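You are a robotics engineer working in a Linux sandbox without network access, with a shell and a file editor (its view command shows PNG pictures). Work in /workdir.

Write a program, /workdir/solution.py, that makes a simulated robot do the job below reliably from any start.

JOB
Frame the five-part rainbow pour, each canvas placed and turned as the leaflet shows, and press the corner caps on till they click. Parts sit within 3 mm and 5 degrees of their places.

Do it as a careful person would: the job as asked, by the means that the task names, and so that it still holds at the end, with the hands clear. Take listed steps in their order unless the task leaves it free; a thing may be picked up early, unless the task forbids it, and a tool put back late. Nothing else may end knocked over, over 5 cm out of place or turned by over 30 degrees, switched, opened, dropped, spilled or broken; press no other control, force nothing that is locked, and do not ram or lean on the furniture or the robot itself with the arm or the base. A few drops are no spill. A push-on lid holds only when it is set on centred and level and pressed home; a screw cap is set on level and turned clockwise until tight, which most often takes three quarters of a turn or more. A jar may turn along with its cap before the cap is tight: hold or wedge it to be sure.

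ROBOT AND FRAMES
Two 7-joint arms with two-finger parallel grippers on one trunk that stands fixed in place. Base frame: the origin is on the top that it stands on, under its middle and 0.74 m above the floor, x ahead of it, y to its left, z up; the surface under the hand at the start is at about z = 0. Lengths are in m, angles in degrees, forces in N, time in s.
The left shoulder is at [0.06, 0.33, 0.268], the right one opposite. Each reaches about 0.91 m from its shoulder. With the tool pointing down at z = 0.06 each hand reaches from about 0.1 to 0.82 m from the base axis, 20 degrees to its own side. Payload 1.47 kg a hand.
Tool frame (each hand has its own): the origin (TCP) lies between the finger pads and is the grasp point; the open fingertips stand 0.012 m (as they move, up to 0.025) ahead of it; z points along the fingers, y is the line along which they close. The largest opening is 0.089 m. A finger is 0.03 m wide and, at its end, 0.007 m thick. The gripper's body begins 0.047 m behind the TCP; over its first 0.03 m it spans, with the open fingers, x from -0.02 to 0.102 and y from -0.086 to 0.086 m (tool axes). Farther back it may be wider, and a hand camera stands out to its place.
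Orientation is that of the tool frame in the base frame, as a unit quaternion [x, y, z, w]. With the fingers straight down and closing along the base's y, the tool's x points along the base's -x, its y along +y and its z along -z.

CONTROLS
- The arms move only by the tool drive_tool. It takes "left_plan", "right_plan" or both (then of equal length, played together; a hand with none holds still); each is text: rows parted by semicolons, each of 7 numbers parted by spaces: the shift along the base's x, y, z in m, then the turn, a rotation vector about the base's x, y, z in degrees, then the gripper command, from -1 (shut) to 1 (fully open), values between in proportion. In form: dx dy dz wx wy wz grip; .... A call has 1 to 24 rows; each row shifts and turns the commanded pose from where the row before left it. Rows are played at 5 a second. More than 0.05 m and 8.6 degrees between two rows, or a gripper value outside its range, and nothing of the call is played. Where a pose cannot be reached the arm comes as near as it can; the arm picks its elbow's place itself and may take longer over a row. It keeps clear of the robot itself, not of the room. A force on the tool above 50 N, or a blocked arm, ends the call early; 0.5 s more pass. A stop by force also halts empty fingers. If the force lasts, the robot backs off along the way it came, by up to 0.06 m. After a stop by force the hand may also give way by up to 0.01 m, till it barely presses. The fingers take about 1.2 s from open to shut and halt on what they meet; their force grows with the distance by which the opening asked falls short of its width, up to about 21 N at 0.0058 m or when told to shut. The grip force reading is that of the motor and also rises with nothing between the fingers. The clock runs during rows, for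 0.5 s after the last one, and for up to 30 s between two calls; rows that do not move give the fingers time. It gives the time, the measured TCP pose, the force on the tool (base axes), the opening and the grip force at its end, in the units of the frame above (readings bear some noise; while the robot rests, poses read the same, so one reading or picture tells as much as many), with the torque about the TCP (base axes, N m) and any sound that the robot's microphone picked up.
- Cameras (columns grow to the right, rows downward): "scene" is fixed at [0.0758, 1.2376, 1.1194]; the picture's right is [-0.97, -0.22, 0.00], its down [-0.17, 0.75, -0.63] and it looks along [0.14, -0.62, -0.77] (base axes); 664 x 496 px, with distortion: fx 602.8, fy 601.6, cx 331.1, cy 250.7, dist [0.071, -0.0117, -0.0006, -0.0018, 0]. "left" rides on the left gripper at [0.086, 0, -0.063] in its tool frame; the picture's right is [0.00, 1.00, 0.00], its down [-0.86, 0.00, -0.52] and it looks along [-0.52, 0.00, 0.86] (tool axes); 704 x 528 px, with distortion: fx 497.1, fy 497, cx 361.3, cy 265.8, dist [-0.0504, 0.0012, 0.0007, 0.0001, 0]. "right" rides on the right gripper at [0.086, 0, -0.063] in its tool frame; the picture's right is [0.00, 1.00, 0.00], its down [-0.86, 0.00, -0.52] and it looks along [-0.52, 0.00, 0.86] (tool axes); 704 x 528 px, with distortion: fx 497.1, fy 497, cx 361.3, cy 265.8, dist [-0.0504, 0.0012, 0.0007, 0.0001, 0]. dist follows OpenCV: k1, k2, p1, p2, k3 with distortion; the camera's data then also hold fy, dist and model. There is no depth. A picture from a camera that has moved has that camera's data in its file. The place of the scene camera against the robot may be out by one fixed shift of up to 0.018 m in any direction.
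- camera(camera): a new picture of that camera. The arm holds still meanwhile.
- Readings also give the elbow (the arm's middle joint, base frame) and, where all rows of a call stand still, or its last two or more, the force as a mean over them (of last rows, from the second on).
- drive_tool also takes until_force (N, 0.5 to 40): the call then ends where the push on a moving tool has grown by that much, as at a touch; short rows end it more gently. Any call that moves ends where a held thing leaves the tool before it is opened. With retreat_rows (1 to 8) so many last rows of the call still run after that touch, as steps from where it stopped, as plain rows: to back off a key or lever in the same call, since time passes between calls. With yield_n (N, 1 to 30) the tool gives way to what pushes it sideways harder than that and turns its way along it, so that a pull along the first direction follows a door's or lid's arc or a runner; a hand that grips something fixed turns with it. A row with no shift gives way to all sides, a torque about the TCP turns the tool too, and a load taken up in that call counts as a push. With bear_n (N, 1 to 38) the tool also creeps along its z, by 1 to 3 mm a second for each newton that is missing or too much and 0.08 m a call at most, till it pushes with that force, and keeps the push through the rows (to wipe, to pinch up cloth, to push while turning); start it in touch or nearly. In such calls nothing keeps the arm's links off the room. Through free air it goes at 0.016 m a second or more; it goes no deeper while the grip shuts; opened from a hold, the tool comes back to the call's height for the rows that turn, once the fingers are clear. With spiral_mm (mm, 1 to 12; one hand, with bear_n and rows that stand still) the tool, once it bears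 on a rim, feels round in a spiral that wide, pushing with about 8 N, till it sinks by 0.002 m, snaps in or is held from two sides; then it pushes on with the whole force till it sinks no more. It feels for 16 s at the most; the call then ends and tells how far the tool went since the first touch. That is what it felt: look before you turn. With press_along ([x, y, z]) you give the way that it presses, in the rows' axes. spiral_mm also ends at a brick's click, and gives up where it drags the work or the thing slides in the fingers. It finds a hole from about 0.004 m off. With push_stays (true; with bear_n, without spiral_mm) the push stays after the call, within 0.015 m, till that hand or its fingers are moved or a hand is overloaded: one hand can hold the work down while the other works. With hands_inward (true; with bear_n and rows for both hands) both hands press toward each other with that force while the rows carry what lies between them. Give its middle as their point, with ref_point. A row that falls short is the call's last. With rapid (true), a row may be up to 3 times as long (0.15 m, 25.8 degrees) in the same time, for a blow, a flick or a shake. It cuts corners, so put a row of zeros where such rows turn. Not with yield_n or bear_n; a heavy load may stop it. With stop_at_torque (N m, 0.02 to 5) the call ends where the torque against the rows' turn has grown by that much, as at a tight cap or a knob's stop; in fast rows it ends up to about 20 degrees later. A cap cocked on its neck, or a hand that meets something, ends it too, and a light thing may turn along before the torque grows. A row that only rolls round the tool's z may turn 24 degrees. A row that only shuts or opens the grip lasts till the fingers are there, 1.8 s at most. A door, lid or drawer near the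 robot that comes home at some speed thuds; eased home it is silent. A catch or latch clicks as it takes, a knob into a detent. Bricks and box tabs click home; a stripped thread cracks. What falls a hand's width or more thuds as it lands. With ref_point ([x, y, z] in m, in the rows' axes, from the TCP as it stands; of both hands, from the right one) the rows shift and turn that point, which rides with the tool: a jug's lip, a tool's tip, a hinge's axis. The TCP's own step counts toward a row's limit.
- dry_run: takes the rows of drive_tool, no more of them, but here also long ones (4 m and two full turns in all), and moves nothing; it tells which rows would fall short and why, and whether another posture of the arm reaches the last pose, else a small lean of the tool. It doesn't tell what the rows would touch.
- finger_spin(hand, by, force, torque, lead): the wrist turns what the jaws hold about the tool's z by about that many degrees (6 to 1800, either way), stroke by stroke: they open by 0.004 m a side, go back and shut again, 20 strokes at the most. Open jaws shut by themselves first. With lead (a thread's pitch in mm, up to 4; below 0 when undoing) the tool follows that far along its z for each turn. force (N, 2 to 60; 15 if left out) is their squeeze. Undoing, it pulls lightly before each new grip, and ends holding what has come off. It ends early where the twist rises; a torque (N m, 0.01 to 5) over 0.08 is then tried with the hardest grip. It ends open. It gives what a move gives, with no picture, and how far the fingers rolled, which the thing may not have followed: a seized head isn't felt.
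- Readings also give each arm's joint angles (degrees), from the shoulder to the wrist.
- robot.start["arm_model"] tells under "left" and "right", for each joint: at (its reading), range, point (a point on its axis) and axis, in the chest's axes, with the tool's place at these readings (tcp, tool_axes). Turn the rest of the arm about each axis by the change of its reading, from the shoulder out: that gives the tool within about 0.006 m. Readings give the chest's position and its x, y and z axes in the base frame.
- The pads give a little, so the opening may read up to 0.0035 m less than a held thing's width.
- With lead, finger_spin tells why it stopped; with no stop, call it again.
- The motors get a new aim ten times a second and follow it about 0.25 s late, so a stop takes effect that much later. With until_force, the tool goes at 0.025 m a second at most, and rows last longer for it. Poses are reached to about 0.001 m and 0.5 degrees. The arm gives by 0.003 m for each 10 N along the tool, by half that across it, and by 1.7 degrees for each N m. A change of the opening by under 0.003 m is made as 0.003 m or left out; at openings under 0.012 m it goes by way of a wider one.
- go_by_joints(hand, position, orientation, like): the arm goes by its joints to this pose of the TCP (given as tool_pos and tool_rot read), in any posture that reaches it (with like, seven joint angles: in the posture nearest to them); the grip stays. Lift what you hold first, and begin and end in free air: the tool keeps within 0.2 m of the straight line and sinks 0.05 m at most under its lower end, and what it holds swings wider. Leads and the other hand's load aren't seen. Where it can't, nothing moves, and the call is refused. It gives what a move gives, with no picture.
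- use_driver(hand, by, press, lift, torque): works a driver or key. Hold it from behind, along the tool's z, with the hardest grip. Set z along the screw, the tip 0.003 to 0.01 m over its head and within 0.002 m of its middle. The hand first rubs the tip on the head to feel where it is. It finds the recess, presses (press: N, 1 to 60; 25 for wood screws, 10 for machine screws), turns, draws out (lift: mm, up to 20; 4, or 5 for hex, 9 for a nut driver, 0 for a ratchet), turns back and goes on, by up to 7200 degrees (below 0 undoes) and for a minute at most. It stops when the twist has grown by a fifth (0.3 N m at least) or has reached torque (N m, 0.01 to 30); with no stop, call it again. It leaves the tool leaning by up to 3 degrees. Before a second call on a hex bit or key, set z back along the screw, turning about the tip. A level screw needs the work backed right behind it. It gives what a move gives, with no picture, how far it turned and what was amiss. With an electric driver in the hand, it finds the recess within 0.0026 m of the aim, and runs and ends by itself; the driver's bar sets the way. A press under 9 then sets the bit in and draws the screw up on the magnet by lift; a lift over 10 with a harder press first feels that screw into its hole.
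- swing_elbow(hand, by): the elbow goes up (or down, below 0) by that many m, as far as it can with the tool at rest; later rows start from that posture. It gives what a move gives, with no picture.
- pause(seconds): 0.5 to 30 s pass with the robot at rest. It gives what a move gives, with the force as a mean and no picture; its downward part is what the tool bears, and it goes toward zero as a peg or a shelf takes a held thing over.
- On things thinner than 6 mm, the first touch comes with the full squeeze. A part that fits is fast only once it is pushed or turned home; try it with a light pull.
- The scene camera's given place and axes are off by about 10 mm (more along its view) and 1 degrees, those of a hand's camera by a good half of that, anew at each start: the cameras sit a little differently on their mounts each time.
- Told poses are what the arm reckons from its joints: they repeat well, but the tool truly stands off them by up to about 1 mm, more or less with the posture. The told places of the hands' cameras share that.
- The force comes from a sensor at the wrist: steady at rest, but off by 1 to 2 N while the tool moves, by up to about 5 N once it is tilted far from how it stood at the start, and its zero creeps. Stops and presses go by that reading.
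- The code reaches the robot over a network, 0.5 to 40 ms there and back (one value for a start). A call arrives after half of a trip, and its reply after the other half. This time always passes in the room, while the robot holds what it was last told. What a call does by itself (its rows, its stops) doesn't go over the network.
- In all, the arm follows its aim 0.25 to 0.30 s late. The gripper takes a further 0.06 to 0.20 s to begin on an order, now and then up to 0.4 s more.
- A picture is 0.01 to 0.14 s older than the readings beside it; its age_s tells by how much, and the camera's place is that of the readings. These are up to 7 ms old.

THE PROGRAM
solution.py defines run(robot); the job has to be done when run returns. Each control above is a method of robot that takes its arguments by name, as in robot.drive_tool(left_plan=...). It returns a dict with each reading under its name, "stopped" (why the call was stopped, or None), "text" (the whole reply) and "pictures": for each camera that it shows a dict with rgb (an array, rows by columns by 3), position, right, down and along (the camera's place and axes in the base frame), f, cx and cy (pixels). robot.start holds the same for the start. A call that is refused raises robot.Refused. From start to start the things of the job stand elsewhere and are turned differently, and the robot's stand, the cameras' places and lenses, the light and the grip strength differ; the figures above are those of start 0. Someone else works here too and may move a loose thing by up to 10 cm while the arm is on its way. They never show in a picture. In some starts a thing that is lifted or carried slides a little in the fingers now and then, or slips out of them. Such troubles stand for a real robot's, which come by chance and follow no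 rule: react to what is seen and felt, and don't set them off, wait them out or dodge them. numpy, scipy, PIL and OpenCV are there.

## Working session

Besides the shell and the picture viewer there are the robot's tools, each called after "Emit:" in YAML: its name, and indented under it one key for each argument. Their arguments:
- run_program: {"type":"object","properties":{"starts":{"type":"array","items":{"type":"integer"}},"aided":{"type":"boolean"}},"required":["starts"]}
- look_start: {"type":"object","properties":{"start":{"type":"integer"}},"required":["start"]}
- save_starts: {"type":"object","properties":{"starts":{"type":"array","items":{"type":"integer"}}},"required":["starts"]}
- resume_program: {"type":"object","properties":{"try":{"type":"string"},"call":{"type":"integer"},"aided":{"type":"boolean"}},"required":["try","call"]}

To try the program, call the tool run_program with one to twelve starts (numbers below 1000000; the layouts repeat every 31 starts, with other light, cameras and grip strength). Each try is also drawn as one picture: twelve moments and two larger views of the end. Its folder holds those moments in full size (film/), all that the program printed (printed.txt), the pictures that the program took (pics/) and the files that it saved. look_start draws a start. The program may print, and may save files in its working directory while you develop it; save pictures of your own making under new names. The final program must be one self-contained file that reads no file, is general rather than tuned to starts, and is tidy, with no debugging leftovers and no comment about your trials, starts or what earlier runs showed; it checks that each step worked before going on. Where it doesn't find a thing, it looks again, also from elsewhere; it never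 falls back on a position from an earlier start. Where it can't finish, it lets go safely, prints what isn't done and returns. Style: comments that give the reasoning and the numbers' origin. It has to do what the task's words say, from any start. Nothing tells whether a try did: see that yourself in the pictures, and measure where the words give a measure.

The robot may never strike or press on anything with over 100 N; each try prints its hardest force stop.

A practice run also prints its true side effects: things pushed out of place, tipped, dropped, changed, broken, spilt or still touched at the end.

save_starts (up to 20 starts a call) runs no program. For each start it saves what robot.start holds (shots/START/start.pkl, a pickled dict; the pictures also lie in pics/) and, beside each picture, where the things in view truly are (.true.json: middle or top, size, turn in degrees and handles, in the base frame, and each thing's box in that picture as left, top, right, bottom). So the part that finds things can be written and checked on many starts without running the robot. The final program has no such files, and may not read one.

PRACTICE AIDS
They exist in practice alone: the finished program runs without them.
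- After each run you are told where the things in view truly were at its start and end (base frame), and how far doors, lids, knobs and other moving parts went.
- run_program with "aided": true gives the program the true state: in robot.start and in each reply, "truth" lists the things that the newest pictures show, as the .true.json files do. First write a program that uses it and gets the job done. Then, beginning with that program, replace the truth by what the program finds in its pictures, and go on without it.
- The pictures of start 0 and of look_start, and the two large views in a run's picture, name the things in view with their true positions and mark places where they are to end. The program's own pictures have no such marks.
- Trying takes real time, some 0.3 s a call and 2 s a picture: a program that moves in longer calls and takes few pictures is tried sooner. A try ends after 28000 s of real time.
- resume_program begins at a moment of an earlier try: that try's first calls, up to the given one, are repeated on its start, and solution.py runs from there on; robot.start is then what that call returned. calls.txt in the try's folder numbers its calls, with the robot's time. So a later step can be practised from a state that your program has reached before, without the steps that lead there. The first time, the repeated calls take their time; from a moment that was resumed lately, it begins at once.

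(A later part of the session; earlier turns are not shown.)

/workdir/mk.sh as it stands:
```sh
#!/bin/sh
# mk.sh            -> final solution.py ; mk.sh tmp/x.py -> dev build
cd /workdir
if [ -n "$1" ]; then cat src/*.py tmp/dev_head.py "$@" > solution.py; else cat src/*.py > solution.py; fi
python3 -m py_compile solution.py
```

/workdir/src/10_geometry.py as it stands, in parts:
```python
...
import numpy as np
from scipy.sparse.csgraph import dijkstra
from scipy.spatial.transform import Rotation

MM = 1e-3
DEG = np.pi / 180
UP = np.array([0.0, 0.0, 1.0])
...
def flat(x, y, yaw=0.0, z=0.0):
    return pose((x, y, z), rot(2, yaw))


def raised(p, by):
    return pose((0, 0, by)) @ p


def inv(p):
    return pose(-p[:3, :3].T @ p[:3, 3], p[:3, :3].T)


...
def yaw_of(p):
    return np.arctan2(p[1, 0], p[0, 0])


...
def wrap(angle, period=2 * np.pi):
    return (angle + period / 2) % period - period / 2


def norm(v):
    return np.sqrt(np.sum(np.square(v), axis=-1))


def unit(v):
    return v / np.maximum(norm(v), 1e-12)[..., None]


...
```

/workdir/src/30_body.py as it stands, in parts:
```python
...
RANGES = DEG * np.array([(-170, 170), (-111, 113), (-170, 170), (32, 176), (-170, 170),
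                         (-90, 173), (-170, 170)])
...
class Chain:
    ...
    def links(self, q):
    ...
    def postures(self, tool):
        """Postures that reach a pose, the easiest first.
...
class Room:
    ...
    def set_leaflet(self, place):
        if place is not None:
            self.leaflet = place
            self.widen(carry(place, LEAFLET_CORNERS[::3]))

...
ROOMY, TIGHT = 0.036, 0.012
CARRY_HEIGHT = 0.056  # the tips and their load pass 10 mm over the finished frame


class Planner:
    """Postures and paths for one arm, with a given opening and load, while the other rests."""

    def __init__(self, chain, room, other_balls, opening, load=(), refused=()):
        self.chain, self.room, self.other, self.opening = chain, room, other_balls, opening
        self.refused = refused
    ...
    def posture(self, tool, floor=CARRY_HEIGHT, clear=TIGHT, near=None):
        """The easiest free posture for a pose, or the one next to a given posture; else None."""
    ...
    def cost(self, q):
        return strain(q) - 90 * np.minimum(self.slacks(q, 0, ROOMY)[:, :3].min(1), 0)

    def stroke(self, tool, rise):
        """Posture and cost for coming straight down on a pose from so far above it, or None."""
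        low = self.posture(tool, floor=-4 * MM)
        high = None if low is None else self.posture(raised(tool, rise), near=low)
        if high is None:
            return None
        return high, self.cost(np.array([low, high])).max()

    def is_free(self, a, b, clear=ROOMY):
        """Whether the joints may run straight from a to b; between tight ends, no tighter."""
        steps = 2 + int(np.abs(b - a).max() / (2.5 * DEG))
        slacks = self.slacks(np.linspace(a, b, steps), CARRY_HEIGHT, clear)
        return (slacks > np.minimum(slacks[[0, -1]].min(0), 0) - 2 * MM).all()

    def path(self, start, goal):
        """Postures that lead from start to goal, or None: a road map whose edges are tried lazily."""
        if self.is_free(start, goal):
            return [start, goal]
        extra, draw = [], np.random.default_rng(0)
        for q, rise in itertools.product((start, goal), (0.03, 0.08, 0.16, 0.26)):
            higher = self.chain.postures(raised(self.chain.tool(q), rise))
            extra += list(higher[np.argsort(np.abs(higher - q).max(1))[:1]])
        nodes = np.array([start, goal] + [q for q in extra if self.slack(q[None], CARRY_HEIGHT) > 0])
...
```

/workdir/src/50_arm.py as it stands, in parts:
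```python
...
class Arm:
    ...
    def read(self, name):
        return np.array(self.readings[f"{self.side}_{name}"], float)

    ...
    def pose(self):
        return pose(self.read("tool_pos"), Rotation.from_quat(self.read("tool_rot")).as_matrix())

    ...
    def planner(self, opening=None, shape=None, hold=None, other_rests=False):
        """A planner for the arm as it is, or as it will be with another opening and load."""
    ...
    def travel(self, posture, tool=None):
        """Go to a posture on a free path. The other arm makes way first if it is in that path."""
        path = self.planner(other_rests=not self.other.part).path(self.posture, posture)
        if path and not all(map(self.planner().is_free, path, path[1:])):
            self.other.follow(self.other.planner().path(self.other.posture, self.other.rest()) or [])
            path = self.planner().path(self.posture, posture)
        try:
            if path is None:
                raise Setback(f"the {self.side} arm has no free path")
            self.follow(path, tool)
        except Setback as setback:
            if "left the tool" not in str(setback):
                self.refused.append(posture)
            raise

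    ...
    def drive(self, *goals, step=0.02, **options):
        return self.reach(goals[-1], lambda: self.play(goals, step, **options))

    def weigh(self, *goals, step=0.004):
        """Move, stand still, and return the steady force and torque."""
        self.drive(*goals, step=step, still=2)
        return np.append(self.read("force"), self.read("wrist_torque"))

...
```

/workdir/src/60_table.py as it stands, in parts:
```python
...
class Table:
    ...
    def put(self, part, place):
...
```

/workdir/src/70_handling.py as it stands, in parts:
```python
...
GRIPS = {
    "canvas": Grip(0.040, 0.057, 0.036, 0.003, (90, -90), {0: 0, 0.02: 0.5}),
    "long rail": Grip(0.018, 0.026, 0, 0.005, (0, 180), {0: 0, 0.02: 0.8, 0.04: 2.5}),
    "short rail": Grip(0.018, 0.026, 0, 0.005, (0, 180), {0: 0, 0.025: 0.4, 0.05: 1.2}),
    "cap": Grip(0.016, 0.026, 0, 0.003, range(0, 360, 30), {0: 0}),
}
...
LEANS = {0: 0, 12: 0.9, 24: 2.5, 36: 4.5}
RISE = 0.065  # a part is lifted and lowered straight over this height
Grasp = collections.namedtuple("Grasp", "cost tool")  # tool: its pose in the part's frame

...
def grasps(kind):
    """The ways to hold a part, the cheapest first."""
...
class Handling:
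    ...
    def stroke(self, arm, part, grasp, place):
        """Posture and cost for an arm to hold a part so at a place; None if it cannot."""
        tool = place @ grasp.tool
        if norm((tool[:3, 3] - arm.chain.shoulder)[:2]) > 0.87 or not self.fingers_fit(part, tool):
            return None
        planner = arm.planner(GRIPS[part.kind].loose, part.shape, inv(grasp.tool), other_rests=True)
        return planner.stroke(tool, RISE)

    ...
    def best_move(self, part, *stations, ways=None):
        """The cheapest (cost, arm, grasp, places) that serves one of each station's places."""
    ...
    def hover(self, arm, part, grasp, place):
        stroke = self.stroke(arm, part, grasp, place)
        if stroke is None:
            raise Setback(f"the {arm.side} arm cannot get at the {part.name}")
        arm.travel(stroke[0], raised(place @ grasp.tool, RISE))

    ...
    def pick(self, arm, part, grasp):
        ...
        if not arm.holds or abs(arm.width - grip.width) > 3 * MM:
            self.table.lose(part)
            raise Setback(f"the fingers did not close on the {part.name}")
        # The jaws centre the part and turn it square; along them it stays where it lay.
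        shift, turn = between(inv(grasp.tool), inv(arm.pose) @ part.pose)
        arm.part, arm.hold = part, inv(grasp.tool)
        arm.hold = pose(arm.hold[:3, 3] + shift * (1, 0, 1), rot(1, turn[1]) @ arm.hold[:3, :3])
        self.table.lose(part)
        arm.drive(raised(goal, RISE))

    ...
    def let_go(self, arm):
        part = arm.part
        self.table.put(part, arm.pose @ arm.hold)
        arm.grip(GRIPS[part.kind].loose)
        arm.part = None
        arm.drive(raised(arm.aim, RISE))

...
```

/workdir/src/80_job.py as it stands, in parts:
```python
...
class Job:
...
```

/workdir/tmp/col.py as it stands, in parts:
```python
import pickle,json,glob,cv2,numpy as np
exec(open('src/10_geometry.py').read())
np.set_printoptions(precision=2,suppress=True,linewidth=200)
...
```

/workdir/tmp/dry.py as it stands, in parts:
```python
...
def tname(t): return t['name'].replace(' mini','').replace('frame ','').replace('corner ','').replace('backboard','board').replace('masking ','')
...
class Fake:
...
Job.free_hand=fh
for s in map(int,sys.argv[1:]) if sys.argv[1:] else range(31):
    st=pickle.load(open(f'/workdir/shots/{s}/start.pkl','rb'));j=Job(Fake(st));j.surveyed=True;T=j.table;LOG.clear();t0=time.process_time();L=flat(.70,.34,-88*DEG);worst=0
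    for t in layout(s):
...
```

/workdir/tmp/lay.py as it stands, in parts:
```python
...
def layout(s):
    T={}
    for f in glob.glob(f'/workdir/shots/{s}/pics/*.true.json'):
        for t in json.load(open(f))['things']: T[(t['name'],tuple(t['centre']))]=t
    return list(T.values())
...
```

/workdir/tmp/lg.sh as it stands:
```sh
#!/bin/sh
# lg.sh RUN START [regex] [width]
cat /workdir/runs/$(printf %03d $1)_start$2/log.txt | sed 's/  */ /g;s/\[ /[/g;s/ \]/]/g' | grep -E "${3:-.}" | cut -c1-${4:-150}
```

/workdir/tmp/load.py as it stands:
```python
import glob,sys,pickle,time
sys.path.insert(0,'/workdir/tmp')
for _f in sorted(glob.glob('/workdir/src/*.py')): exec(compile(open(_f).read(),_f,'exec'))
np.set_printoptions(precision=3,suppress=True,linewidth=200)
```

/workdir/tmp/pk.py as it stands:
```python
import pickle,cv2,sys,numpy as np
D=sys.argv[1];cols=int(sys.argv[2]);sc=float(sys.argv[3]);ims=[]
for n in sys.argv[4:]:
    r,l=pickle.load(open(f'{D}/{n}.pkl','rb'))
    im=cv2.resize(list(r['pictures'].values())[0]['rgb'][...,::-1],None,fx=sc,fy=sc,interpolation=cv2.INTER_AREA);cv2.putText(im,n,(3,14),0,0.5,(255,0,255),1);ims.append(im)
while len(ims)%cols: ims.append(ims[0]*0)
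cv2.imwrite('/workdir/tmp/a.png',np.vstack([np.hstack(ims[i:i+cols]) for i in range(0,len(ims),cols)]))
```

```bash
cd /workdir && python3 - <<'E'
f='src/30_body.py';s=open(f).read()
a=s.index("    def stroke(")
s=s[:a]+'''    def stroke(self, tool):
        """Posture over a pose and cost for coming down on it from there, or None."""
        low = self.posture(tool, floor=-4 * MM)
        high = None if low is None else self.posture(over(tool), near=low)
        if high is None:
            return None
        return high, self.cost(np.array([low, high])).max()

    def free_share(self, a, b, least):
        """How much of the straight run of the joints from a to b leaves the least room asked."""
        steps = 1 + int(np.abs(b - a).max() / (2.5 * DEG))
        free = (self.slacks(np.linspace(a, b, steps + 1), CARRY_HEIGHT, 0) > least).all(1)
        return 1 if free.all() else max(np.argmin(free) - 1, 0) / steps

    def least_room(self, ends, clear):
        """The room that a path has to leave; between tight ends, it may be as tight as they are."""
        slacks = self.slacks(np.array(ends), CARRY_HEIGHT, 0).min(0)
        return np.minimum(slacks, clear * (np.arange(len(slacks)) < 3)) - 2 * MM

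    def is_free(self, path):
        least = self.least_room(path[:1], TIGHT)
        return all(self.free_share(a, b, least) == 1 for a, b in zip(path, path[1:]))

    def path(self, start, goal):
        """Postures that lead from start to goal, or None: the shortest of a few searches."""
        draw, found = np.random.default_rng(0), []
        for clear, tries in ((ROOMY, 150), (ROOMY, 150), (ROOMY, 150), (ROOMY, 600), (TIGHT, 2500)):
            least = self.least_room([start, goal], clear)
            if self.free_share(start, goal, least) == 1:
                return [start, goal]
            nodes = None if found and tries > 150 else self.join(start, goal, least, tries, draw)
            if nodes:
                kept = [0]
                while kept[-1] < len(nodes) - 1:  # from each posture on to the farthest in sight
                    kept.append(next(k for k in range(len(nodes) - 1, kept[-1], -1) if k == kept[-1] + 1
                                     or self.free_share(nodes[kept[-1]], nodes[k], least) == 1))
                found.append([nodes[k] for k in kept])
        return min(found, key=self.length, default=None)

    def length(self, path):
        places = self.chain.links(np.array(path))[-1][0]
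        return np.sum(0.2 + norm(np.diff(path, axis=0)) + 3 * norm(np.diff(places, axis=0)))

    def join(self, start, goal, least, tries, draw):
        """Grow a tree of free moves from each end till the two meet. They grow first toward
        postures above and outward of the ends, then toward ever more scattered ones."""
        hints = [start, goal]
        for (out, up), q in itertools.product(((0, .05), (.08, .05), (0, .16), (.16, .16)), hints[:2]):
            tool = self.chain.tool(q)
            outward = unit((tool[:3, 3] - self.chain.shoulder) * (1, 1, 0))
            others = self.chain.postures(pose(out * outward + up * UP) @ tool)
            hints.append(min(others, key=lambda other, q=q: norm(other - q), default=q))
        hints, trees = np.array(hints), ([[start]], [[goal]])  # a tree is a list of its branches
        for k in range(2, tries):
            a, b = hints[draw.integers(len(hints), size=2)]
            aim = a + draw.random() * (b - a) + draw.normal(size=7) * draw.random() * min(k / 100, 1.5)
            aim = hints[k] if k < len(hints) else np.clip(aim, *RANGES.T)
            for tree in (trees[k % 2], trees[1 - k % 2]):
                branch = tree[np.argmin(norm(np.array([branch[-1] for branch in tree]) - aim))]
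                share = self.free_share(branch[-1], aim, least)
                if share == 0:
                    break
                aim = aim if share == 1 else branch[-1] + 0.7 * share * (aim - branch[-1])
                tree.append(branch + [aim])
            else:
                if share == 1:
                    return trees[0][-1] + trees[1][-1][-2::-1]
        return None
'''
s=s.replace('''CARRY_HEIGHT = 0.056  # the tips and their load pass 10 mm over the finished frame
''','''CARRY_HEIGHT = 0.056  # the tips and their load pass 10 mm over the finished frame
RISE = 0.065


def over(tool):
    """Where the hand comes down on a pose from: back along its fingers, above carrying height."""
    return tool @ pose((0, 0, RISE / min(tool[2, 2], -0.2)))
''')
open(f,'w').write(s)
f='src/50_arm.py';s=open(f).read()
s=s.replace("""        if path and not all(map(self.planner().is_free, path, path[1:])):
""","""        if path and self.planner().passes_other(path):
""")
open(f,'w').write(s)
f='src/30_body.py';s=open(f).read()
a=s.index("    def is_free(");b=s.index("    def path(")
s=s[:a]+'''    def passes_other(self, path):
        """Whether a path comes close to the other arm."""
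        q = np.vstack([np.linspace(a, b, 50) for a, b in zip(path, path[1:])])
        return self.slacks(q, 0, ROOMY)[:, 2].min() < 0

'''+s[b:]
open(f,'w').write(s)
f='src/70_handling.py';s=open(f).read()
s=s.replace("RISE = 0.065  # a part is lifted and lowered straight over this height\n","")
s=s.replace("planner.stroke(tool, RISE)","planner.stroke(tool)").replace("raised(place @ grasp.tool, RISE)","over(place @ grasp.tool)")
s=s.replace("arm.drive(raised(goal, RISE))","arm.withdraw()").replace("arm.drive(raised(arm.aim, RISE))","arm.withdraw()")
open(f,'w').write(s)
f='src/50_arm.py';s=open(f).read()
s=s.replace('''    def weigh(self''','''    def withdraw(self):
        """Straight up past the neighbouring parts, and on to where the hand came down from."""
        self.drive(raised(self.aim, 0.025), over(self.aim))

    def weigh(self''')
open(f,'w').write(s)
E
(python3 tmp/dry.py 8 9 11 15 > tmp/d1.txt 2>&1 &) ; python3 tmp/dry.py 20 22 24 30 > tmp/d2.txt 2>&1; sleep 20; cat tmp/d1.txt tmp/d2.txt | cut -c1-260
```

```text
8 cpu13/3 yello l3.9, flip, press l3.3/0.0 r0.18, flip
9 cpu13/3 press l3.3/0.0 r0.18, flip
11 cpu20/5 cap l5.0, press l4.3/0.3 r0.12, flip
15 cpu19/4 yello l4.0, flip, long  r5.0, press l4.1/0.3 r0.12, flip
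20 cpu23/4 red c l3.5, flip, green r6.5, SETBACK no arm gets at the long rail or its place, SETBACK no arm gets at the long rail or its place, SETBACK no arm gets at the long rail or its place, SETBACK no arm gets at the long rail or its place
22 cpu20/6 green r4.9, flip, press l2.6/0.3 r0.21
24 cpu8/1 SETBACK no arm gets at the yellow canvas or its place, SETBACK no arm gets at the yellow canvas or its place, SETBACK no arm gets at the yellow canvas or its place, SETBACK no arm gets at the yellow canvas or its place
30 cpu15/2 green l6.2, flip, long  r4.4, press l3.3/0.0 r0.20, flip
```

```bash
cd /workdir && cat > tmp/t33.py <<'E'
import sys;sys.argv=sys.argv[:1]
exec(open('/workdir/tmp/dry.py').read().split("for s in map(int")[0])
np.set_printoptions(precision=0,suppress=True,linewidth=200)
def mk(s):
    st=pickle.load(open(f'/workdir/shots/{s}/start.pkl','rb'));j=Job(Fake(st));T=j.table
    for t in layout(s):
        P=flat(*t['centre'][:2],t['yaw']*DEG);n=tname(t)
        if n=='leaflet': L=P
        else: T.put([p for p in [T.board,T.tape]+T.parts if p.name==n and p.pose is None][0],P)
    j.room.set_leaflet(L)
    if abs(wrap(yaw_of(inv(L)@T.board.pose)))>np.pi/2: T.put(T.board,T.board.pose@flat(0,0,np.pi))
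    return j
for s in (20,24):
    j=mk(s);print(s,j.table.board.pose[:2,3]/MM,yaw_of(j.table.board.pose)/DEG)
    for st in j.steps:
        for seat in st:
            p=[p for p in j.table.parts if p.name==seat.name][0];pl=j.hands.places(p,seat);c,a,g,_=j.hands.best_move(p,pl)
            if c<4: continue
            print(seat.name,pl[0][:2,3]/MM,'%.1f'%c)
            if np.isfinite(c): continue
            R=[]
            for a in j.arms:
                for g in grasps(p.kind):
                    for place in pl[:2]:
                        P=a.planner(GRIPS[p.kind].loose,p.shape,inv(g.tool),True);o=[]
                        for tool,fl in((place@g.tool,-.004),(over(place@g.tool),.056)):
                            q=a.chain.postures(tool)
                            if len(q): S=P.slacks(q,fl,TIGHT);k=S.min(1).argmax();o.append((S[k].min(),S[k]/MM,q[k]/DEG))
                        if len(o)==2: R.append((min(o,key=lambda x:x[0]),a.side,g.cost))
            for side in('left','right'):
                for r in sorted([r for r in R if r[1]==side],key=lambda r:-r[0][0])[:2]: print('   ',r[1],r[2],r[0][1],r[0][2])
E
python3 tmp/t33.py
```

```text
20 [216. 277.] -91.0
long rail [141. 278.] inf
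    left 3.4 [ -3.  22. 224. 339. 149.  59.  14.] [ 103.    1. -169.  160. -170.  -32.   16.]
    left 3.4 [ -3.  22. 224. 339. 149.  59.  14.] [ 103.    1. -169.  160. -170.  -32.   16.]
    right 5.3 [ -3. 259.  12. 265.  62.  45.  15.] [-125.  -34. -145.  128.   45.  -19.  -58.]
    right 7.0 [ -3. 247.  23. 265.  81.  45.  14.] [-145.  -48. -118.  125.   66.  -34.  -90.]
24 [180. 170.] -4.0
long rail [185. 245.] inf
    left 1.7000000000000002 [ -8.  15. 335. 330. 177.  59.  15.] [  91.   -3. -115.  157.  168.  -33.   -9.]
    left 1.7000000000000002 [ -8.  24. 335. 265. 177.  59.  15.] [-89.   3.  65. 157. 168. -33.  -9.]
    right 2.5 [ -8. 309.  31. 271.  10.  55.  14.] [-140.  -48. -143.   91.   -5.   55. -104.]
    right 5.3 [ -8. 336.  49. 279.  10.  45.  14.] [-128.  -49. -164.   81.   23.   68. -124.]
cap [ -0. 258.] 5.8
```

```bash
cd /workdir && python3 - <<'E'
f='src/30_body.py';s=open(f).read()
s=s.replace("""        low = self.posture(tool, floor=-4 * MM)
""","""        bare = Planner(self.chain, self.room, self.other, self.opening, (), self.refused)
        low = bare.posture(tool, floor=-4 * MM)  # down there, the load is in a place of its own
""")
open(f,'w').write(s)
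f='src/10_geometry.py';s=open(f).read()
s=s.replace("from scipy.sparse.csgraph import dijkstra\n","")
open(f,'w').write(s)
f='tmp/t33.py';s=open(f).read()
s=s.replace("pl=j.hands.places(p,seat);","pl=j.hands.places(p,seat) if 'yellow' not in p.name else [p.pose];")
open(f,'w').write(s)
E
python3 tmp/t33.py
```

```text
20 [216. 277.] -91.0
long rail [141. 278.] 7.5
24 [180. 170.] -4.0
yellow canvas [182. 376.] 5.1
long rail [185. 245.] 5.1
cap [ -0. 258.] 5.8
```

```bash
cd /workdir && python3 tmp/dry.py 20 24 | cut -c1-400; ./mk.sh tmp/e_job.py
```

```text
20 cpu20/4 red c l3.5, flip, green r6.5, long  l8.2, short l5.2, press l3.2/0.0 r0.16, flip
24 cpu30/4 RELAY yello l>l, long  r5.2, short l3.9, cap l6.9, press l9.3/7.5 r0.09
```

Emit:
run_program:
  starts: [8,11,20,24]
  aided: true

```text
start 8: the program ran to its end; ended at 1226 s after 838 calls; force stops 0; side effects: none; picture: runs/028_start8/film.png
truly, at the start (base frame, m): frame backboard middle [0.305, 0.2, 0.02], turned -90.0 degrees; red mini canvas middle [0.526, -0.191, 0.008], turned -167.0 degrees; yellow mini canvas middle [0.166, 0.43, 0.008], turned -177.0 degrees; green mini canvas middle [0.331, -0.109, 0.008], turned -114.0 degrees; blue mini canvas middle [0.298, 0.684, 0.008], turned 121.0 degrees; purple mini canvas middle [0.391, 0.476, 0.008], turned 101.0 degrees; long frame rail middle [0.421, 0.207, 0.01], turned 89.0 degrees; short frame rail middle [0.523, 0.517, 0.01], turned -81.0 degrees; long frame rail middle [0.474, 0.211, 0.01], turned -90.0 degrees; short frame rail middle [0.347, -0.028, 0.01], turned -6.0 degrees; corner cap middle [0.241, -0.223, 0.008], turned -97.0 degrees; corner cap middle [0.432, -0.202, 0.008], turned 164.0 degrees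; corner cap middle [0.141, -0.158, 0.008], turned -51.0 degrees; corner cap middle [0.475, -0.024, 0.008], turned -11.0 degrees; frame leaflet middle [0.656, 0.149, 0.133], turned -90.0 degrees; masking tape middle [0.72, -0.36, 0.013], turned -70.0 degrees
truly, at the end (base frame, m): frame backboard middle [0.297, 0.201, 0.02], turned -88.0 degrees; red mini canvas middle [0.292, 0.336, 0.019], turned -88.0 degrees; yellow mini canvas middle [0.295, 0.268, 0.019], turned -88.0 degrees; green mini canvas middle [0.297, 0.201, 0.019], turned -88.0 degrees; blue mini canvas middle [0.3, 0.132, 0.019], turned -87.0 degrees; purple mini canvas middle [0.304, 0.065, 0.019], turned -88.0 degrees; long frame rail middle [0.222, 0.197, 0.021], turned -88.0 degrees; short frame rail middle [0.306, 0.014, 0.021], turned -178.0 degrees; long frame rail middle [0.372, 0.203, 0.021], turned -88.0 degrees; short frame rail middle [0.295, 0.387, 0.039], turned 2.0 degrees; corner cap middle [0.241, -0.223, 0.008], turned -97.0 degrees; corner cap middle [0.432, -0.202, 0.008], turned 164.0 degrees; corner cap middle [0.141, -0.158, 0.008], turned -51.0 degrees; corner cap middle [0.475, -0.024, 0.008], turned -11.0 degrees
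Setback: the short rail is not seen to sit in its place
Setback: a short rail is not to be found
Setback: a short rail is not to be found
Setback: a short rail is not to be found
Setback: a short rail is not to be found
Not done: short rail, cap, cap, cap, cap cpu 149

start 11: the program ran to its end; ended at 641 s after 459 calls; force stops 0; side effects: none; picture: runs/028_start11/film.png
truly, at the start (base frame, m): frame backboard middle [0.235, 0.231, 0.02], turned -85.0 degrees; yellow mini canvas middle [0.348, 0.725, 0.008], turned -78.0 degrees; green mini canvas middle [0.406, -0.024, 0.008], turned -164.0 degrees; blue mini canvas middle [0.351, 0.609, 0.008], turned 108.0 degrees; purple mini canvas middle [0.543, 0.568, 0.008], turned -45.0 degrees; long frame rail middle [0.368, 0.242, 0.01], turned -89.0 degrees; short frame rail middle [0.163, 0.563, 0.01], turned -4.0 degrees; long frame rail middle [0.437, 0.309, 0.01], turned -86.0 degrees; corner cap middle [0.08, 0.02, 0.008], turned 118.0 degrees; corner cap middle [0.498, -0.051, 0.008], turned 179.0 degrees; corner cap middle [0.474, 0.031, 0.008], turned 10.0 degrees; frame leaflet middle [0.614, 0.224, 0.133], turned -93.0 degrees; masking tape middle [0.67, -0.31, 0.013], turned -70.0 degrees
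truly, at the end (base frame, m): frame backboard middle [0.235, 0.229, 0.02], turned -85.0 degrees; red mini canvas middle [0.222, 0.363, 0.019], turned -85.0 degrees; yellow mini canvas middle [0.228, 0.296, 0.019], turned -85.0 degrees; green mini canvas middle [0.235, 0.229, 0.019], turned -85.0 degrees; blue mini canvas middle [0.242, 0.161, 0.019], turned -85.0 degrees; purple mini canvas middle [0.248, 0.094, 0.019], turned -85.0 degrees; long frame rail middle [0.16, 0.222, 0.021], turned -85.0 degrees; short frame rail middle [0.252, 0.043, 0.021], turned 5.0 degrees; long frame rail middle [0.31, 0.236, 0.021], turned 95.0 degrees; short frame rail middle [0.219, 0.414, 0.021], turned -175.0 degrees; corner cap middle [0.176, -0.051, 0.008], turned 55.0 degrees; corner cap middle [0.178, 0.036, 0.039], turned 165.0 degrees; corner cap middle [0.293, 0.421, 0.039], turned 159.0 degrees
Setback: the cap does not lie in the fingers as it should
Setback: the cap does not lie in the fingers as it should
Setback: the cap does not lie in the fingers as it should
Setback: the cap does not lie in the fingers as it should
Setback: the cap does not lie in the fingers as it should
Not done: cap cpu 46

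start 20: the program ran to its end; ended at 563 s after 368 calls; force stops 0; side effects: none; picture: runs/028_start20/film.png
truly, at the start (base frame, m): frame backboard middle [0.216, 0.277, 0.02], turned -91.0 degrees; red mini canvas middle [0.189, -0.05, 0.008], turned 104.0 degrees; yellow mini canvas middle [0.151, 0.74, 0.008], turned -123.0 degrees; green mini canvas middle [0.038, -0.122, 0.008], turned 115.0 degrees; blue mini canvas middle [0.242, 0.613, 0.008], turned -57.0 degrees; purple mini canvas middle [0.394, 0.521, 0.008], turned -19.0 degrees; long frame rail middle [0.359, 0.247, 0.01], turned -86.0 degrees; short frame rail middle [0.204, 0.52, 0.01], turned 7.0 degrees; long frame rail middle [0.417, 0.245, 0.01], turned -93.0 degrees; short frame rail middle [0.15, -0.244, 0.01], turned -4.0 degrees; corner cap middle [0.311, -0.001, 0.008], turned 154.0 degrees; corner cap middle [0.406, -0.004, 0.008], turned 150.0 degrees; corner cap middle [0.336, -0.117, 0.008], turned -44.0 degrees; corner cap middle [0.289, -0.048, 0.008], turned 40.0 degrees; frame leaflet middle [0.604, 0.196, 0.133], turned -78.0 degrees
truly, at the end (base frame, m): frame backboard middle [0.216, 0.277, 0.02], turned -91.0 degrees; red mini canvas middle [0.218, 0.413, 0.019], turned -91.0 degrees; yellow mini canvas middle [0.217, 0.345, 0.019], turned -91.0 degrees; green mini canvas middle [0.214, 0.277, 0.023], turned -91.0 degrees; blue mini canvas middle [0.215, 0.209, 0.019], turned -91.0 degrees; purple mini canvas middle [0.215, 0.141, 0.019], turned -91.0 degrees; long frame rail middle [0.292, 0.277, 0.021], turned -91.0 degrees; short frame rail middle [0.204, 0.52, 0.01], turned 7.0 degrees; long frame rail middle [0.221, 0.679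, 0.01], turned 135.0 degrees; short frame rail middle [0.15, -0.244, 0.01], turned -4.0 degrees; corner cap middle [0.311, -0.001, 0.008], turned 154.0 degrees; corner cap middle [0.406, -0.004, 0.008], turned 150.0 degrees; corner cap middle [0.336, -0.117, 0.008], turned -44.0 degrees; corner cap middle [0.289, -0.048, 0.008], turned 40.0 degrees
Setback: the long rail does not lie in the fingers as it should
Setback: the long rail does not lie in the fingers as it should
Setback: left arm: it fell short of its aim
Setback: the long rail is no longer where it was
Setback: the long rail does not lie in the fingers as it should
Not done: long rail, short rail, short rail, cap, cap, cap, cap cpu 60

start 24: the program ran to its end; ended at 138 s after 100 calls; force stops 0; side effects: none; picture: runs/028_start24/film.png
truly, at the start (base frame, m): frame backboard middle [0.18, 0.17, 0.02], turned -4.0 degrees; red mini canvas middle [0.288, -0.094, 0.008], turned -89.0 degrees; yellow mini canvas middle [0.182, 0.376, 0.008], turned -48.0 degrees; green mini canvas middle [0.304, -0.277, 0.008], turned -100.0 degrees; blue mini canvas middle [0.393, 0.494, 0.008], turned -86.0 degrees; purple mini canvas middle [0.4, 0.353, 0.008], turned 120.0 degrees; long frame rail middle [0.425, 0.082, 0.01], turned -89.0 degrees; short frame rail middle [0.179, 0.553, 0.01], turned -54.0 degrees; long frame rail middle [0.518, 0.199, 0.01], turned -90.0 degrees; short frame rail middle [0.478, -0.207, 0.01], turned -15.0 degrees; corner cap middle [0.475, -0.365, 0.008], turned -140.0 degrees; corner cap middle [0.481, -0.124, 0.008], turned 68.0 degrees; corner cap middle [0.416, -0.326, 0.008], turned -6.0 degrees; corner cap middle [0.041, -0.109, 0.008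], turned 26.0 degrees; frame leaflet middle [0.697, 0.117, 0.133], turned -88.0 degrees
truly, at the end (base frame, m): frame backboard middle [0.18, 0.17, 0.02], turned -4.0 degrees; red mini canvas middle [0.288, -0.094, 0.008], turned -89.0 degrees; yellow mini canvas middle [0.182, 0.376, 0.008], turned -48.0 degrees; green mini canvas middle [0.304, -0.277, 0.008], turned -100.0 degrees; blue mini canvas middle [0.393, 0.494, 0.008], turned -86.0 degrees; purple mini canvas middle [0.4, 0.353, 0.008], turned 120.0 degrees; long frame rail middle [0.425, 0.082, 0.01], turned -89.0 degrees; long frame rail middle [0.518, 0.199, 0.01], turned -90.0 degrees; short frame rail middle [0.478, -0.207, 0.01], turned -15.0 degrees; corner cap middle [0.475, -0.365, 0.008], turned -140.0 degrees; corner cap middle [0.481, -0.124, 0.008], turned 68.0 degrees; corner cap middle [0.416, -0.326, 0.008], turned -6.0 degrees; corner cap middle [0.041, -0.109, 0.008], turned 26.0 degrees
Setback: the left camera's pictures of the board do not agree
Setback: the left camera's pictures of the board do not agree
Setback: the left camera's pictures of the board do not agree
Setback: the left camera's pictures of the board do not agree
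Setback: the left camera's pictures of the board do not agree
Not done: red canvas, yellow canvas, green canvas, blue canvas, purple canvas, long rail, long rail, short rai cpu 10
```

```bash
cd /workdir; for s in 8 11 20 24; do echo "#### $s refused $(grep -c REFUSED runs/028_start$s/log.txt)"; tmp/lg.sh 28 $s 'Setback|==|viewpoint|Not done|Error' 100; done
```

```text
#### 8 refused 12
 v16 == purple canvas left 0.03 0
 v20 == blue canvas left 0.05 0
 v24 == green canvas left 0.18 0
 v28 == red canvas left 0.90 0
 v32 == yellow canvas left 4.05 0
 v36 == long rail left 0.01 0
 v41 == long rail left 1.26 0.90
 v46 == short rail left 0.03 0
Setback: left arm: stopped in row 4 (left hand): the held thing left the tool; the commanded pose is
 v48 == short rail left 0.03 0
 v52 == short rail left 0.25 0
Setback: the short rail is no longer where it was
 v56 == short rail left 0.26 0
Setback: the short rail does not find its way onto the pins
 v67 == short rail left 0.40 0
Setback: the short rail is not seen to sit in its place
Setback: a short rail is not to be found
Setback: a short rail is not to be found
Setback: a short rail is not to be found
Setback: a short rail is not to be found
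Not done: short rail, cap, cap, cap, cap
#### 11 refused 5
 v15 == purple canvas left 0.24 0
 v19 == blue canvas left 0.31 0
 v23 == green canvas left 1.24 0.90
 v27 == yellow canvas left 1.70 1.40
 v31 == red canvas left 3.53 0
Setback: the red canvas is no longer where it was
 v33 == red canvas left 3.53 0
 v37 == long rail left 0.16 0
 v42 == long rail right 3.51 0.90
Setback: right arm: it fell short of its aim
 v45 == long rail right 3.89 1.70
Setback: the long rail does not go down into its place
 v50 == long rail right 3.89 1.70
 v55 == short rail left 0.28 0
 v59 == short rail left 1.72 0.90
 v63 == cap left 0.22 0
 v68 == cap left 0.30 0
 v73 == cap left 1.91 0
 v78 == cap left 4.79 2.50
Setback: the cap does not lie in the fingers as it should
 v81 == cap left 2.92 2.50
Setback: the cap does not lie in the fingers as it should
 v84 == cap left 2.92 2.50
Setback: the cap does not lie in the fingers as it should
 v87 == cap left 2.92 2.50
Setback: the cap does not lie in the fingers as it should
 v90 == cap left 2.92 2.50
Setback: the cap does not lie in the fingers as it should
Not done: cap
#### 20 refused 4
 v24 == purple canvas left 0.33 0
 v28 == blue canvas left 2.20 1.40
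 v32 == yellow canvas left 3.52 0
 v36 == red canvas left 3.53 0
 v40 == green canvas right 6.48 5.00
 v44 == long rail left 0.36 0
 v49 == long rail left 8.31 4.50
Setback: left arm: it fell short of its aim
 v54 == long rail left 7.80 4.50
Setback: left arm: it fell short of its aim
 v59 == long rail left 7.84 4.50
Setback: the long rail does not lie in the fingers as it should
 v64 == long rail left 7.71 4.50
Setback: the long rail does not lie in the fingers as it should
 v69 == long rail left 7.70 4.50
Setback: the long rail does not lie in the fingers as it should
 v74 == long rail left 7.71 4.50
Setback: left arm: it fell short of its aim
 v79 == long rail left 7.74 4.50
Setback: the long rail is no longer where it was
 v82 == long rail left 7.70 4.50
Setback: the long rail does not lie in the fingers as it should
Not done: long rail, short rail, short rail, cap, cap, cap, cap
#### 24 refused 0
Setback: the left camera's pictures of the board do not agree
Setback: the left camera's pictures of the board do not agree
Setback: the left camera's pictures of the board do not agree
Setback: the left camera's pictures of the board do not agree
Setback: the left camera's pictures of the board do not agree
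Setback: the left camera's pictures of the board do not agree
Setback: the left camera's pictures of the board do not agree
Setback: the left camera's pictures of the board do not agree
Not done: red canvas, yellow canvas, green canvas, blue canvas, purple canvas, long rail, long rail,
```

```bash
cd /workdir; tmp/lg.sh 28 8 . 120 | sed -n '/v46 == short/,/not seen to sit/p' | grep -v alone; python3 tmp/pk.py runs/028_start8 4 0.5 v50 v51 v57 v58 v59 v63 v68 v69 v70 v71 v72 v73
```

```text
 v46 == short rail left 0.03 0
Setback: left arm: stopped in row 4 (left hand): the held thing left the tool; the commanded pose is now the measured on
 v47 advance call 169 t 215.20
 v48 == short rail left 0.03 0
 v50 hold 0.83 [-0.11 0. 0.36 0. -0.01 0.17]
 v50 slid 0.84 [0.11 0.11 1.53 0. 1.14 0.06]
 v50 board 0.93 [0.31 0.37 -1.16 0.07]
 v51 hold 0.84 [-0.01 -0.05 0.01 -0. 0.03 0.06]
 v51 slid 0.85 [0.04 -0.04 0.23 -0. 0.28 0.04]
 v51 board 0.89 [0.18 -0.67 0.26 0.05]
 v51 above [0.01 0.22 0.05]
 v51 peck [0. 0.] [0.05 0.32 0.25] [-0.2 0.1 -0.1] -0.03
 v51 deep [0. 0.] [0.25 0.22 -2.15] [0. 0. -0.3] 0.00
 v51 above [0.45 0.12 -0.45]
 v51 peck [0. 0.] [0.68 -0.08 1.05] [0.7 -0.7 1.1] -0.09
 v51 deep [0. 0.] [0.5 -0.28 -0.35] [-0.7 0.1 4.] -0.20
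 v51 peck [1. 0.] [0.88 -0.28 0.05] [-1.6 -0.21 0.8] -0.11
 v51 deep [1. 0.] [0.84 -0.48 -0.15] [-2.6 0.78 4.2] -0.16
 v51 peck [-1. 0.] [-0.18 -0.18 -0.05] [2.4 0.81 -0.1] 0.00
 v51 deep [-1. 0.] [-0.32 -0.08 -2.15] [2.9 -0.18 0.2] -0.02
 v51 down [0.16 -0.32 0.85]
 v52 board 0.79 [-0.02 1.08 -0.07 -0.12]
 v52 seat 0.94 [0.93 -0.64 -0.19]
 v52 advance call 197 t 247.30
 v52 == short rail left 0.25 0
Setback: the short rail is no longer where it was
 v53 advance call 199 t 248.60
 v56 == short rail left 0.26 0
 v58 hold 0.69 [0.23 0.12 0.48 0. -0.06 0.13]
 v58 slid 0.70 [-1.12 0.12 1.11 0. 0.52 0.12]
 v58 board 0.96 [-1.34 -0.43 0.49 0.07]
 v59 hold 0.67 [-0.01 -0.03 0.05 -0. 0.02 0.05]
 v59 slid 0.69 [-0.66 -0.02 -0.66 0. -0.75 0.03]
 v59 board 0.96 [-0.21 0.28 -0.05 -0.01]
 v59 above [-0.65 -0.17 0.6]
 v59 peck [0. 0.] [-0.57 -0.2 2.29] [1.4 0.21 4.1] -0.18
 v59 peck [0. 0.] [-0.78 0.11 0.7] [2.7 -0.08 2.1] 0.25
 v59 deep [0. 0.] [-0.72 0.01 0.6] [3.89 1.23 7.8] 0.15
 v59 peck [0. 0.] [-0.55 -0.09 0.6] [2.21 -1.68 2.] 0.25
 v59 deep [0. 0.] [-0.55 -0.09 0.6] [6.1 -0.45 9.4] 0.10
 v60 hold 0.69 [0.09 -0.05 -0.05 -0. 0.02 0.01]
 v60 slid 0.68 [-0.19 -0.06 -0.84 0. -0.8 0.01]
 v60 board 0.95 [-0.77 -0.1 0.25 0.22]
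 v60 above [-0.58 -0.29 0.69]
 v60 peck [0. 0.] [0.48 -0.18 0.69] [2.4 -0.89 2.1] 0.20
 v60 deep [0. 0.] [0.38 -0.22 0.69] [4.09 1.62 7.4] 0.15
 v60 peck [0. 0.] [0.48 -0.4 0.69] [0.2 -1.2 0.1] -0.07
 v60 deep [0. 0.] [0.48 -0.4 0.59] [3.1 -1.19 7.2] -0.14
 v60 peck [0. 0.] [0.82 -0.8 0.39] [2.61 -2.29 2.7] -0.03
 v60 deep [0. 0.] [0.82 -0.76 0.39] [5.71 -3.18 8.6] -0.12
 v61 hold 0.68 [-0.44 0. -0.08 -0. 0.02 0.]
 v61 slid 0.65 [-0.73 -0.02 -0.93 0. -0.85 0.02]
 v61 board 0.96 [-1.52 0.24 -0.11 0.63]
 v61 above [-0.37 0.02 -0.72]
 v61 peck [0. 0.] [0.01 0.12 0.88] [0.7 -0. 2.2] 0.14
 v61 peck [0. 0.] [0.05 0.16 0.78] [-0.1 -0.3 2.6] 0.19
 v61 peck [0. 0.] [0.17 0.4 0.78] [0.3 -0.1 1.] 0.05
 v61 deep [0. 0.] [-0.33 0.31 0.58] [1.8 0.19 6.] 0.02
 v62 hold 0.62 [0.23 -0. 0.81 0. -0.14 0.01]
 v62 slid 0.71 [0.01 0.02 2.64 -0. 1.58 0.01]
 v62 board 0.96 [-0.18 0.07 0.27 0.04]
 v62 above [0.27 -0.06 0.5]
 v62 peck [0. 0.] [0.66 -0.32 2.] [4.9 0.26 7.1] -0.17
 v62 peck [0. 0.] [0.43 -0.29 2.] [2.9 0.38 5.8] -0.12
 v62 peck [0. 0.] [0.5 -0.29 1.9] [5.4 -0.64 6.7] 0.10
 v63 hold 0.64 [0.22 -0.03 0.76 0. -0.13 0.04]
 v63 slid 0.66 [4.81 0.34 3.32 0. 1.07 -0.06]
 v63 board 0.98 [-2.35 -0.27 -0.55 0.78]
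 v63 above [-0.37 0.24 -0.51]
 v63 peck [0. 0.] [-0.54 0.04 1.39] [2.41 0.65 7.1] -0.17
 v63 peck [0. 0.] [-0.95 -0.21 1.39] [-0.4 -0.19 5.] -0.22
 v63 peck [0. 0.] [-0.92 -0.81 1.39] [-0.31 -0.29 4.3] 0.07
 v64 hold 0.64 [-0.73 -0.01 0.16 0. 0.01 0.]
 v64 slid 0.65 [-0.66 0.04 0.8 -0. 0.64 -0.05]
 v64 board 0.96 [0.37 0.01 0.23 0.09]
 v64 above [-0.21 0.44 -0.01]
 v64 peck [0. 0.] [-0.25 0.44 0.8] [-1.01 -0.58 2.6] -0.20
 v64 peck [0. 0.] [-0.61 0.25 0.79] [-0.19 0.3 2.2] 0.15
 v64 peck [0. 0.] [-0.32 0.18 0.79] [0.27 -1.41 3.9] -0.10
 v65 hold 0.65 [-0.03 0.02 -0.07 -0. 0.04 0.01]
 v65 slid 0.66 [0.04 0.06 0.5 -0. 0.68 -0.04]
 v65 board 0.97 [0.17 -0.02 0.03 0.08]
 v65 above [0.58 0.04 0.43]
 v65 peck [0. 0.] [1.33 -0.38 0.93] [1.9 -0.05 2.2] 0.18
 v65 peck [0. 0.] [1.03 -0.38 0.93] [3.1 -0.08 5.2] -0.17
 v65 peck [0. 0.] [0.93 -0.51 0.93] [3.13 1.32 5.2] 0.03
 v66 hold 0.66 [0.02 0. -0.04 -0. 0.02 -0.]
 v66 slid 0.65 [0.02 0.01 0.06 0. 0.16 -0.01]
 v66 board 0.96 [-2.46 -0.02 -0.17 0.69]
 v66 above [0.48 -0.14 -0.36]
 v66 peck [0. 0.] [-0.02 -0.12 0.94] [-0.08 0.6 2.9] 0.12
 v66 peck [0. 0.] [0.29 0.07 0.84] [0.29 -0.21 4.8] -0.34
 v66 peck [0. 0.] [0.29 0. 0.84] [-0.34 -1.19 3.2] 0.04
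Setback: the short rail does not find its way onto the pins
 v66 advance call 289 t 357.20
 v67 hold 0.73 [-0.07 -0.07 0.02 -0. 0.03 0.]
 v67 slid 0.73 [-0.06 -0.06 0.14 -0. 0.16 -0.01]
 v67 == short rail left 0.40 0
 v69 hold 0.75 [0.32 0.1 0.63 0. -0.13 0.14]
 v69 slid 0.77 [0.32 0.11 0.75 0. -0.16 0.13]
 v69 board 0.96 [-0.38 -0.11 -0.41 -0.02]
 v70 hold 0.77 [0.04 -0.02 0.01 -0. 0. 0.03]
 v70 slid 0.77 [0.05 -0.01 0.03 -0. 0.03 0.02]
 v70 board 0.97 [0.07 0.37 0.22 0.1]
 v70 above [0.48 0.11 0.44]
 v70 peck [0. 0.] [0.34 0.32 5.43] [-4.96 -1.41 13.5] 0.39
 v70 peck [0. 0.] [0.8 0.38 4.43] [-3.74 1.74 10.9] 0.30
 v70 peck [0. 0.] [0.86 0.28 4.33] [-4.03 1.95 11.3] 0.42
 v71 hold 0.40 [0.3 -0.24 0.01 -0. 0.02 -0.07]
 v71 slid 0.73 [-2.13 -0.04 -2.3 0. 3.12 0.05]
 v71 board 0.98 [0.64 -0.19 0.12 0.02]
 v71 above [0.93 0.3 1.21]
 v71 peck [0. 0.] [1.77 0.07 3.81] [-2.02 -3.13 10.] 0.07
 v71 peck [0. 0.] [2.32 0.3 3.02] [-2.59 0.3 9.3] 0.05
 v71 peck [0. 0.] [2.42 0.29 3.02] [0.16 -1.11 5.7] 0.00
 v72 hold 0.38 [-0.07 -0.38 -0.02 -0.01 0.03 -0.17]
 v72 slid 0.58 [-1.28 -0.02 -3.65 -0. 3.53 -0.]
 v72 board 0.96 [-0.54 0.07 -0.19 -0.04]
 v72 above [-0.15 0.11 0.06]
 v72 peck [0. 0.] [-0.2 0.05 -0.99] [2.03 3.33 -3.] 0.32
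 v72 deep [0. 0.] [-0.19 0.1 -0.99] [1.21 0.16 1.3] 0.32
 v72 peck [0. 0.] [-0.36 -0.09 -2.12] [2.61 2.8 -6.7] 0.13
 v72 deep [0. 0.] [-0.36 -0.09 -2.12] [-0.11 2.41 -0.8] 0.02
 v72 above [0.21 -0.47 0.78]
 v72 peck [0. 0.] [1.31 -0.41 1.66] [0.41 -2.32 3.3] -0.16
 v72 peck [1. 0.] [1.31 -0.31 1.66] [-0.17 -1.99 2.2] -0.24
 v72 peck [-1. 0.] [1.41 -0.31 1.66] [2.97 -0.91 0.5] -0.08
 v72 deep [-1. 0.] [1.67 -0.12 0.76] [1.67 -0.96 3.9] -0.15
 v72 peck [2. 0.] [1.72 -0.12 0.36] [-0.31 -0.29 0.] -0.19
 v72 peck [-2. 0.] [1.63 0.28 0.36] [6.05 -1.33 -3.7] -0.09
 v72 deep [-2. 0.] [1.58 0.33 0.26] [4.82 0.42 1.4] -0.03
 v72 down [2.08 0.92 2.88]
 v73 board 0.93 [-0.26 -0.84 -0.11 -0.11]
 v73 seat 0.35 [-0.21 -0.79 0.03]
Setback: the short rail is not seen to sit in its place
```

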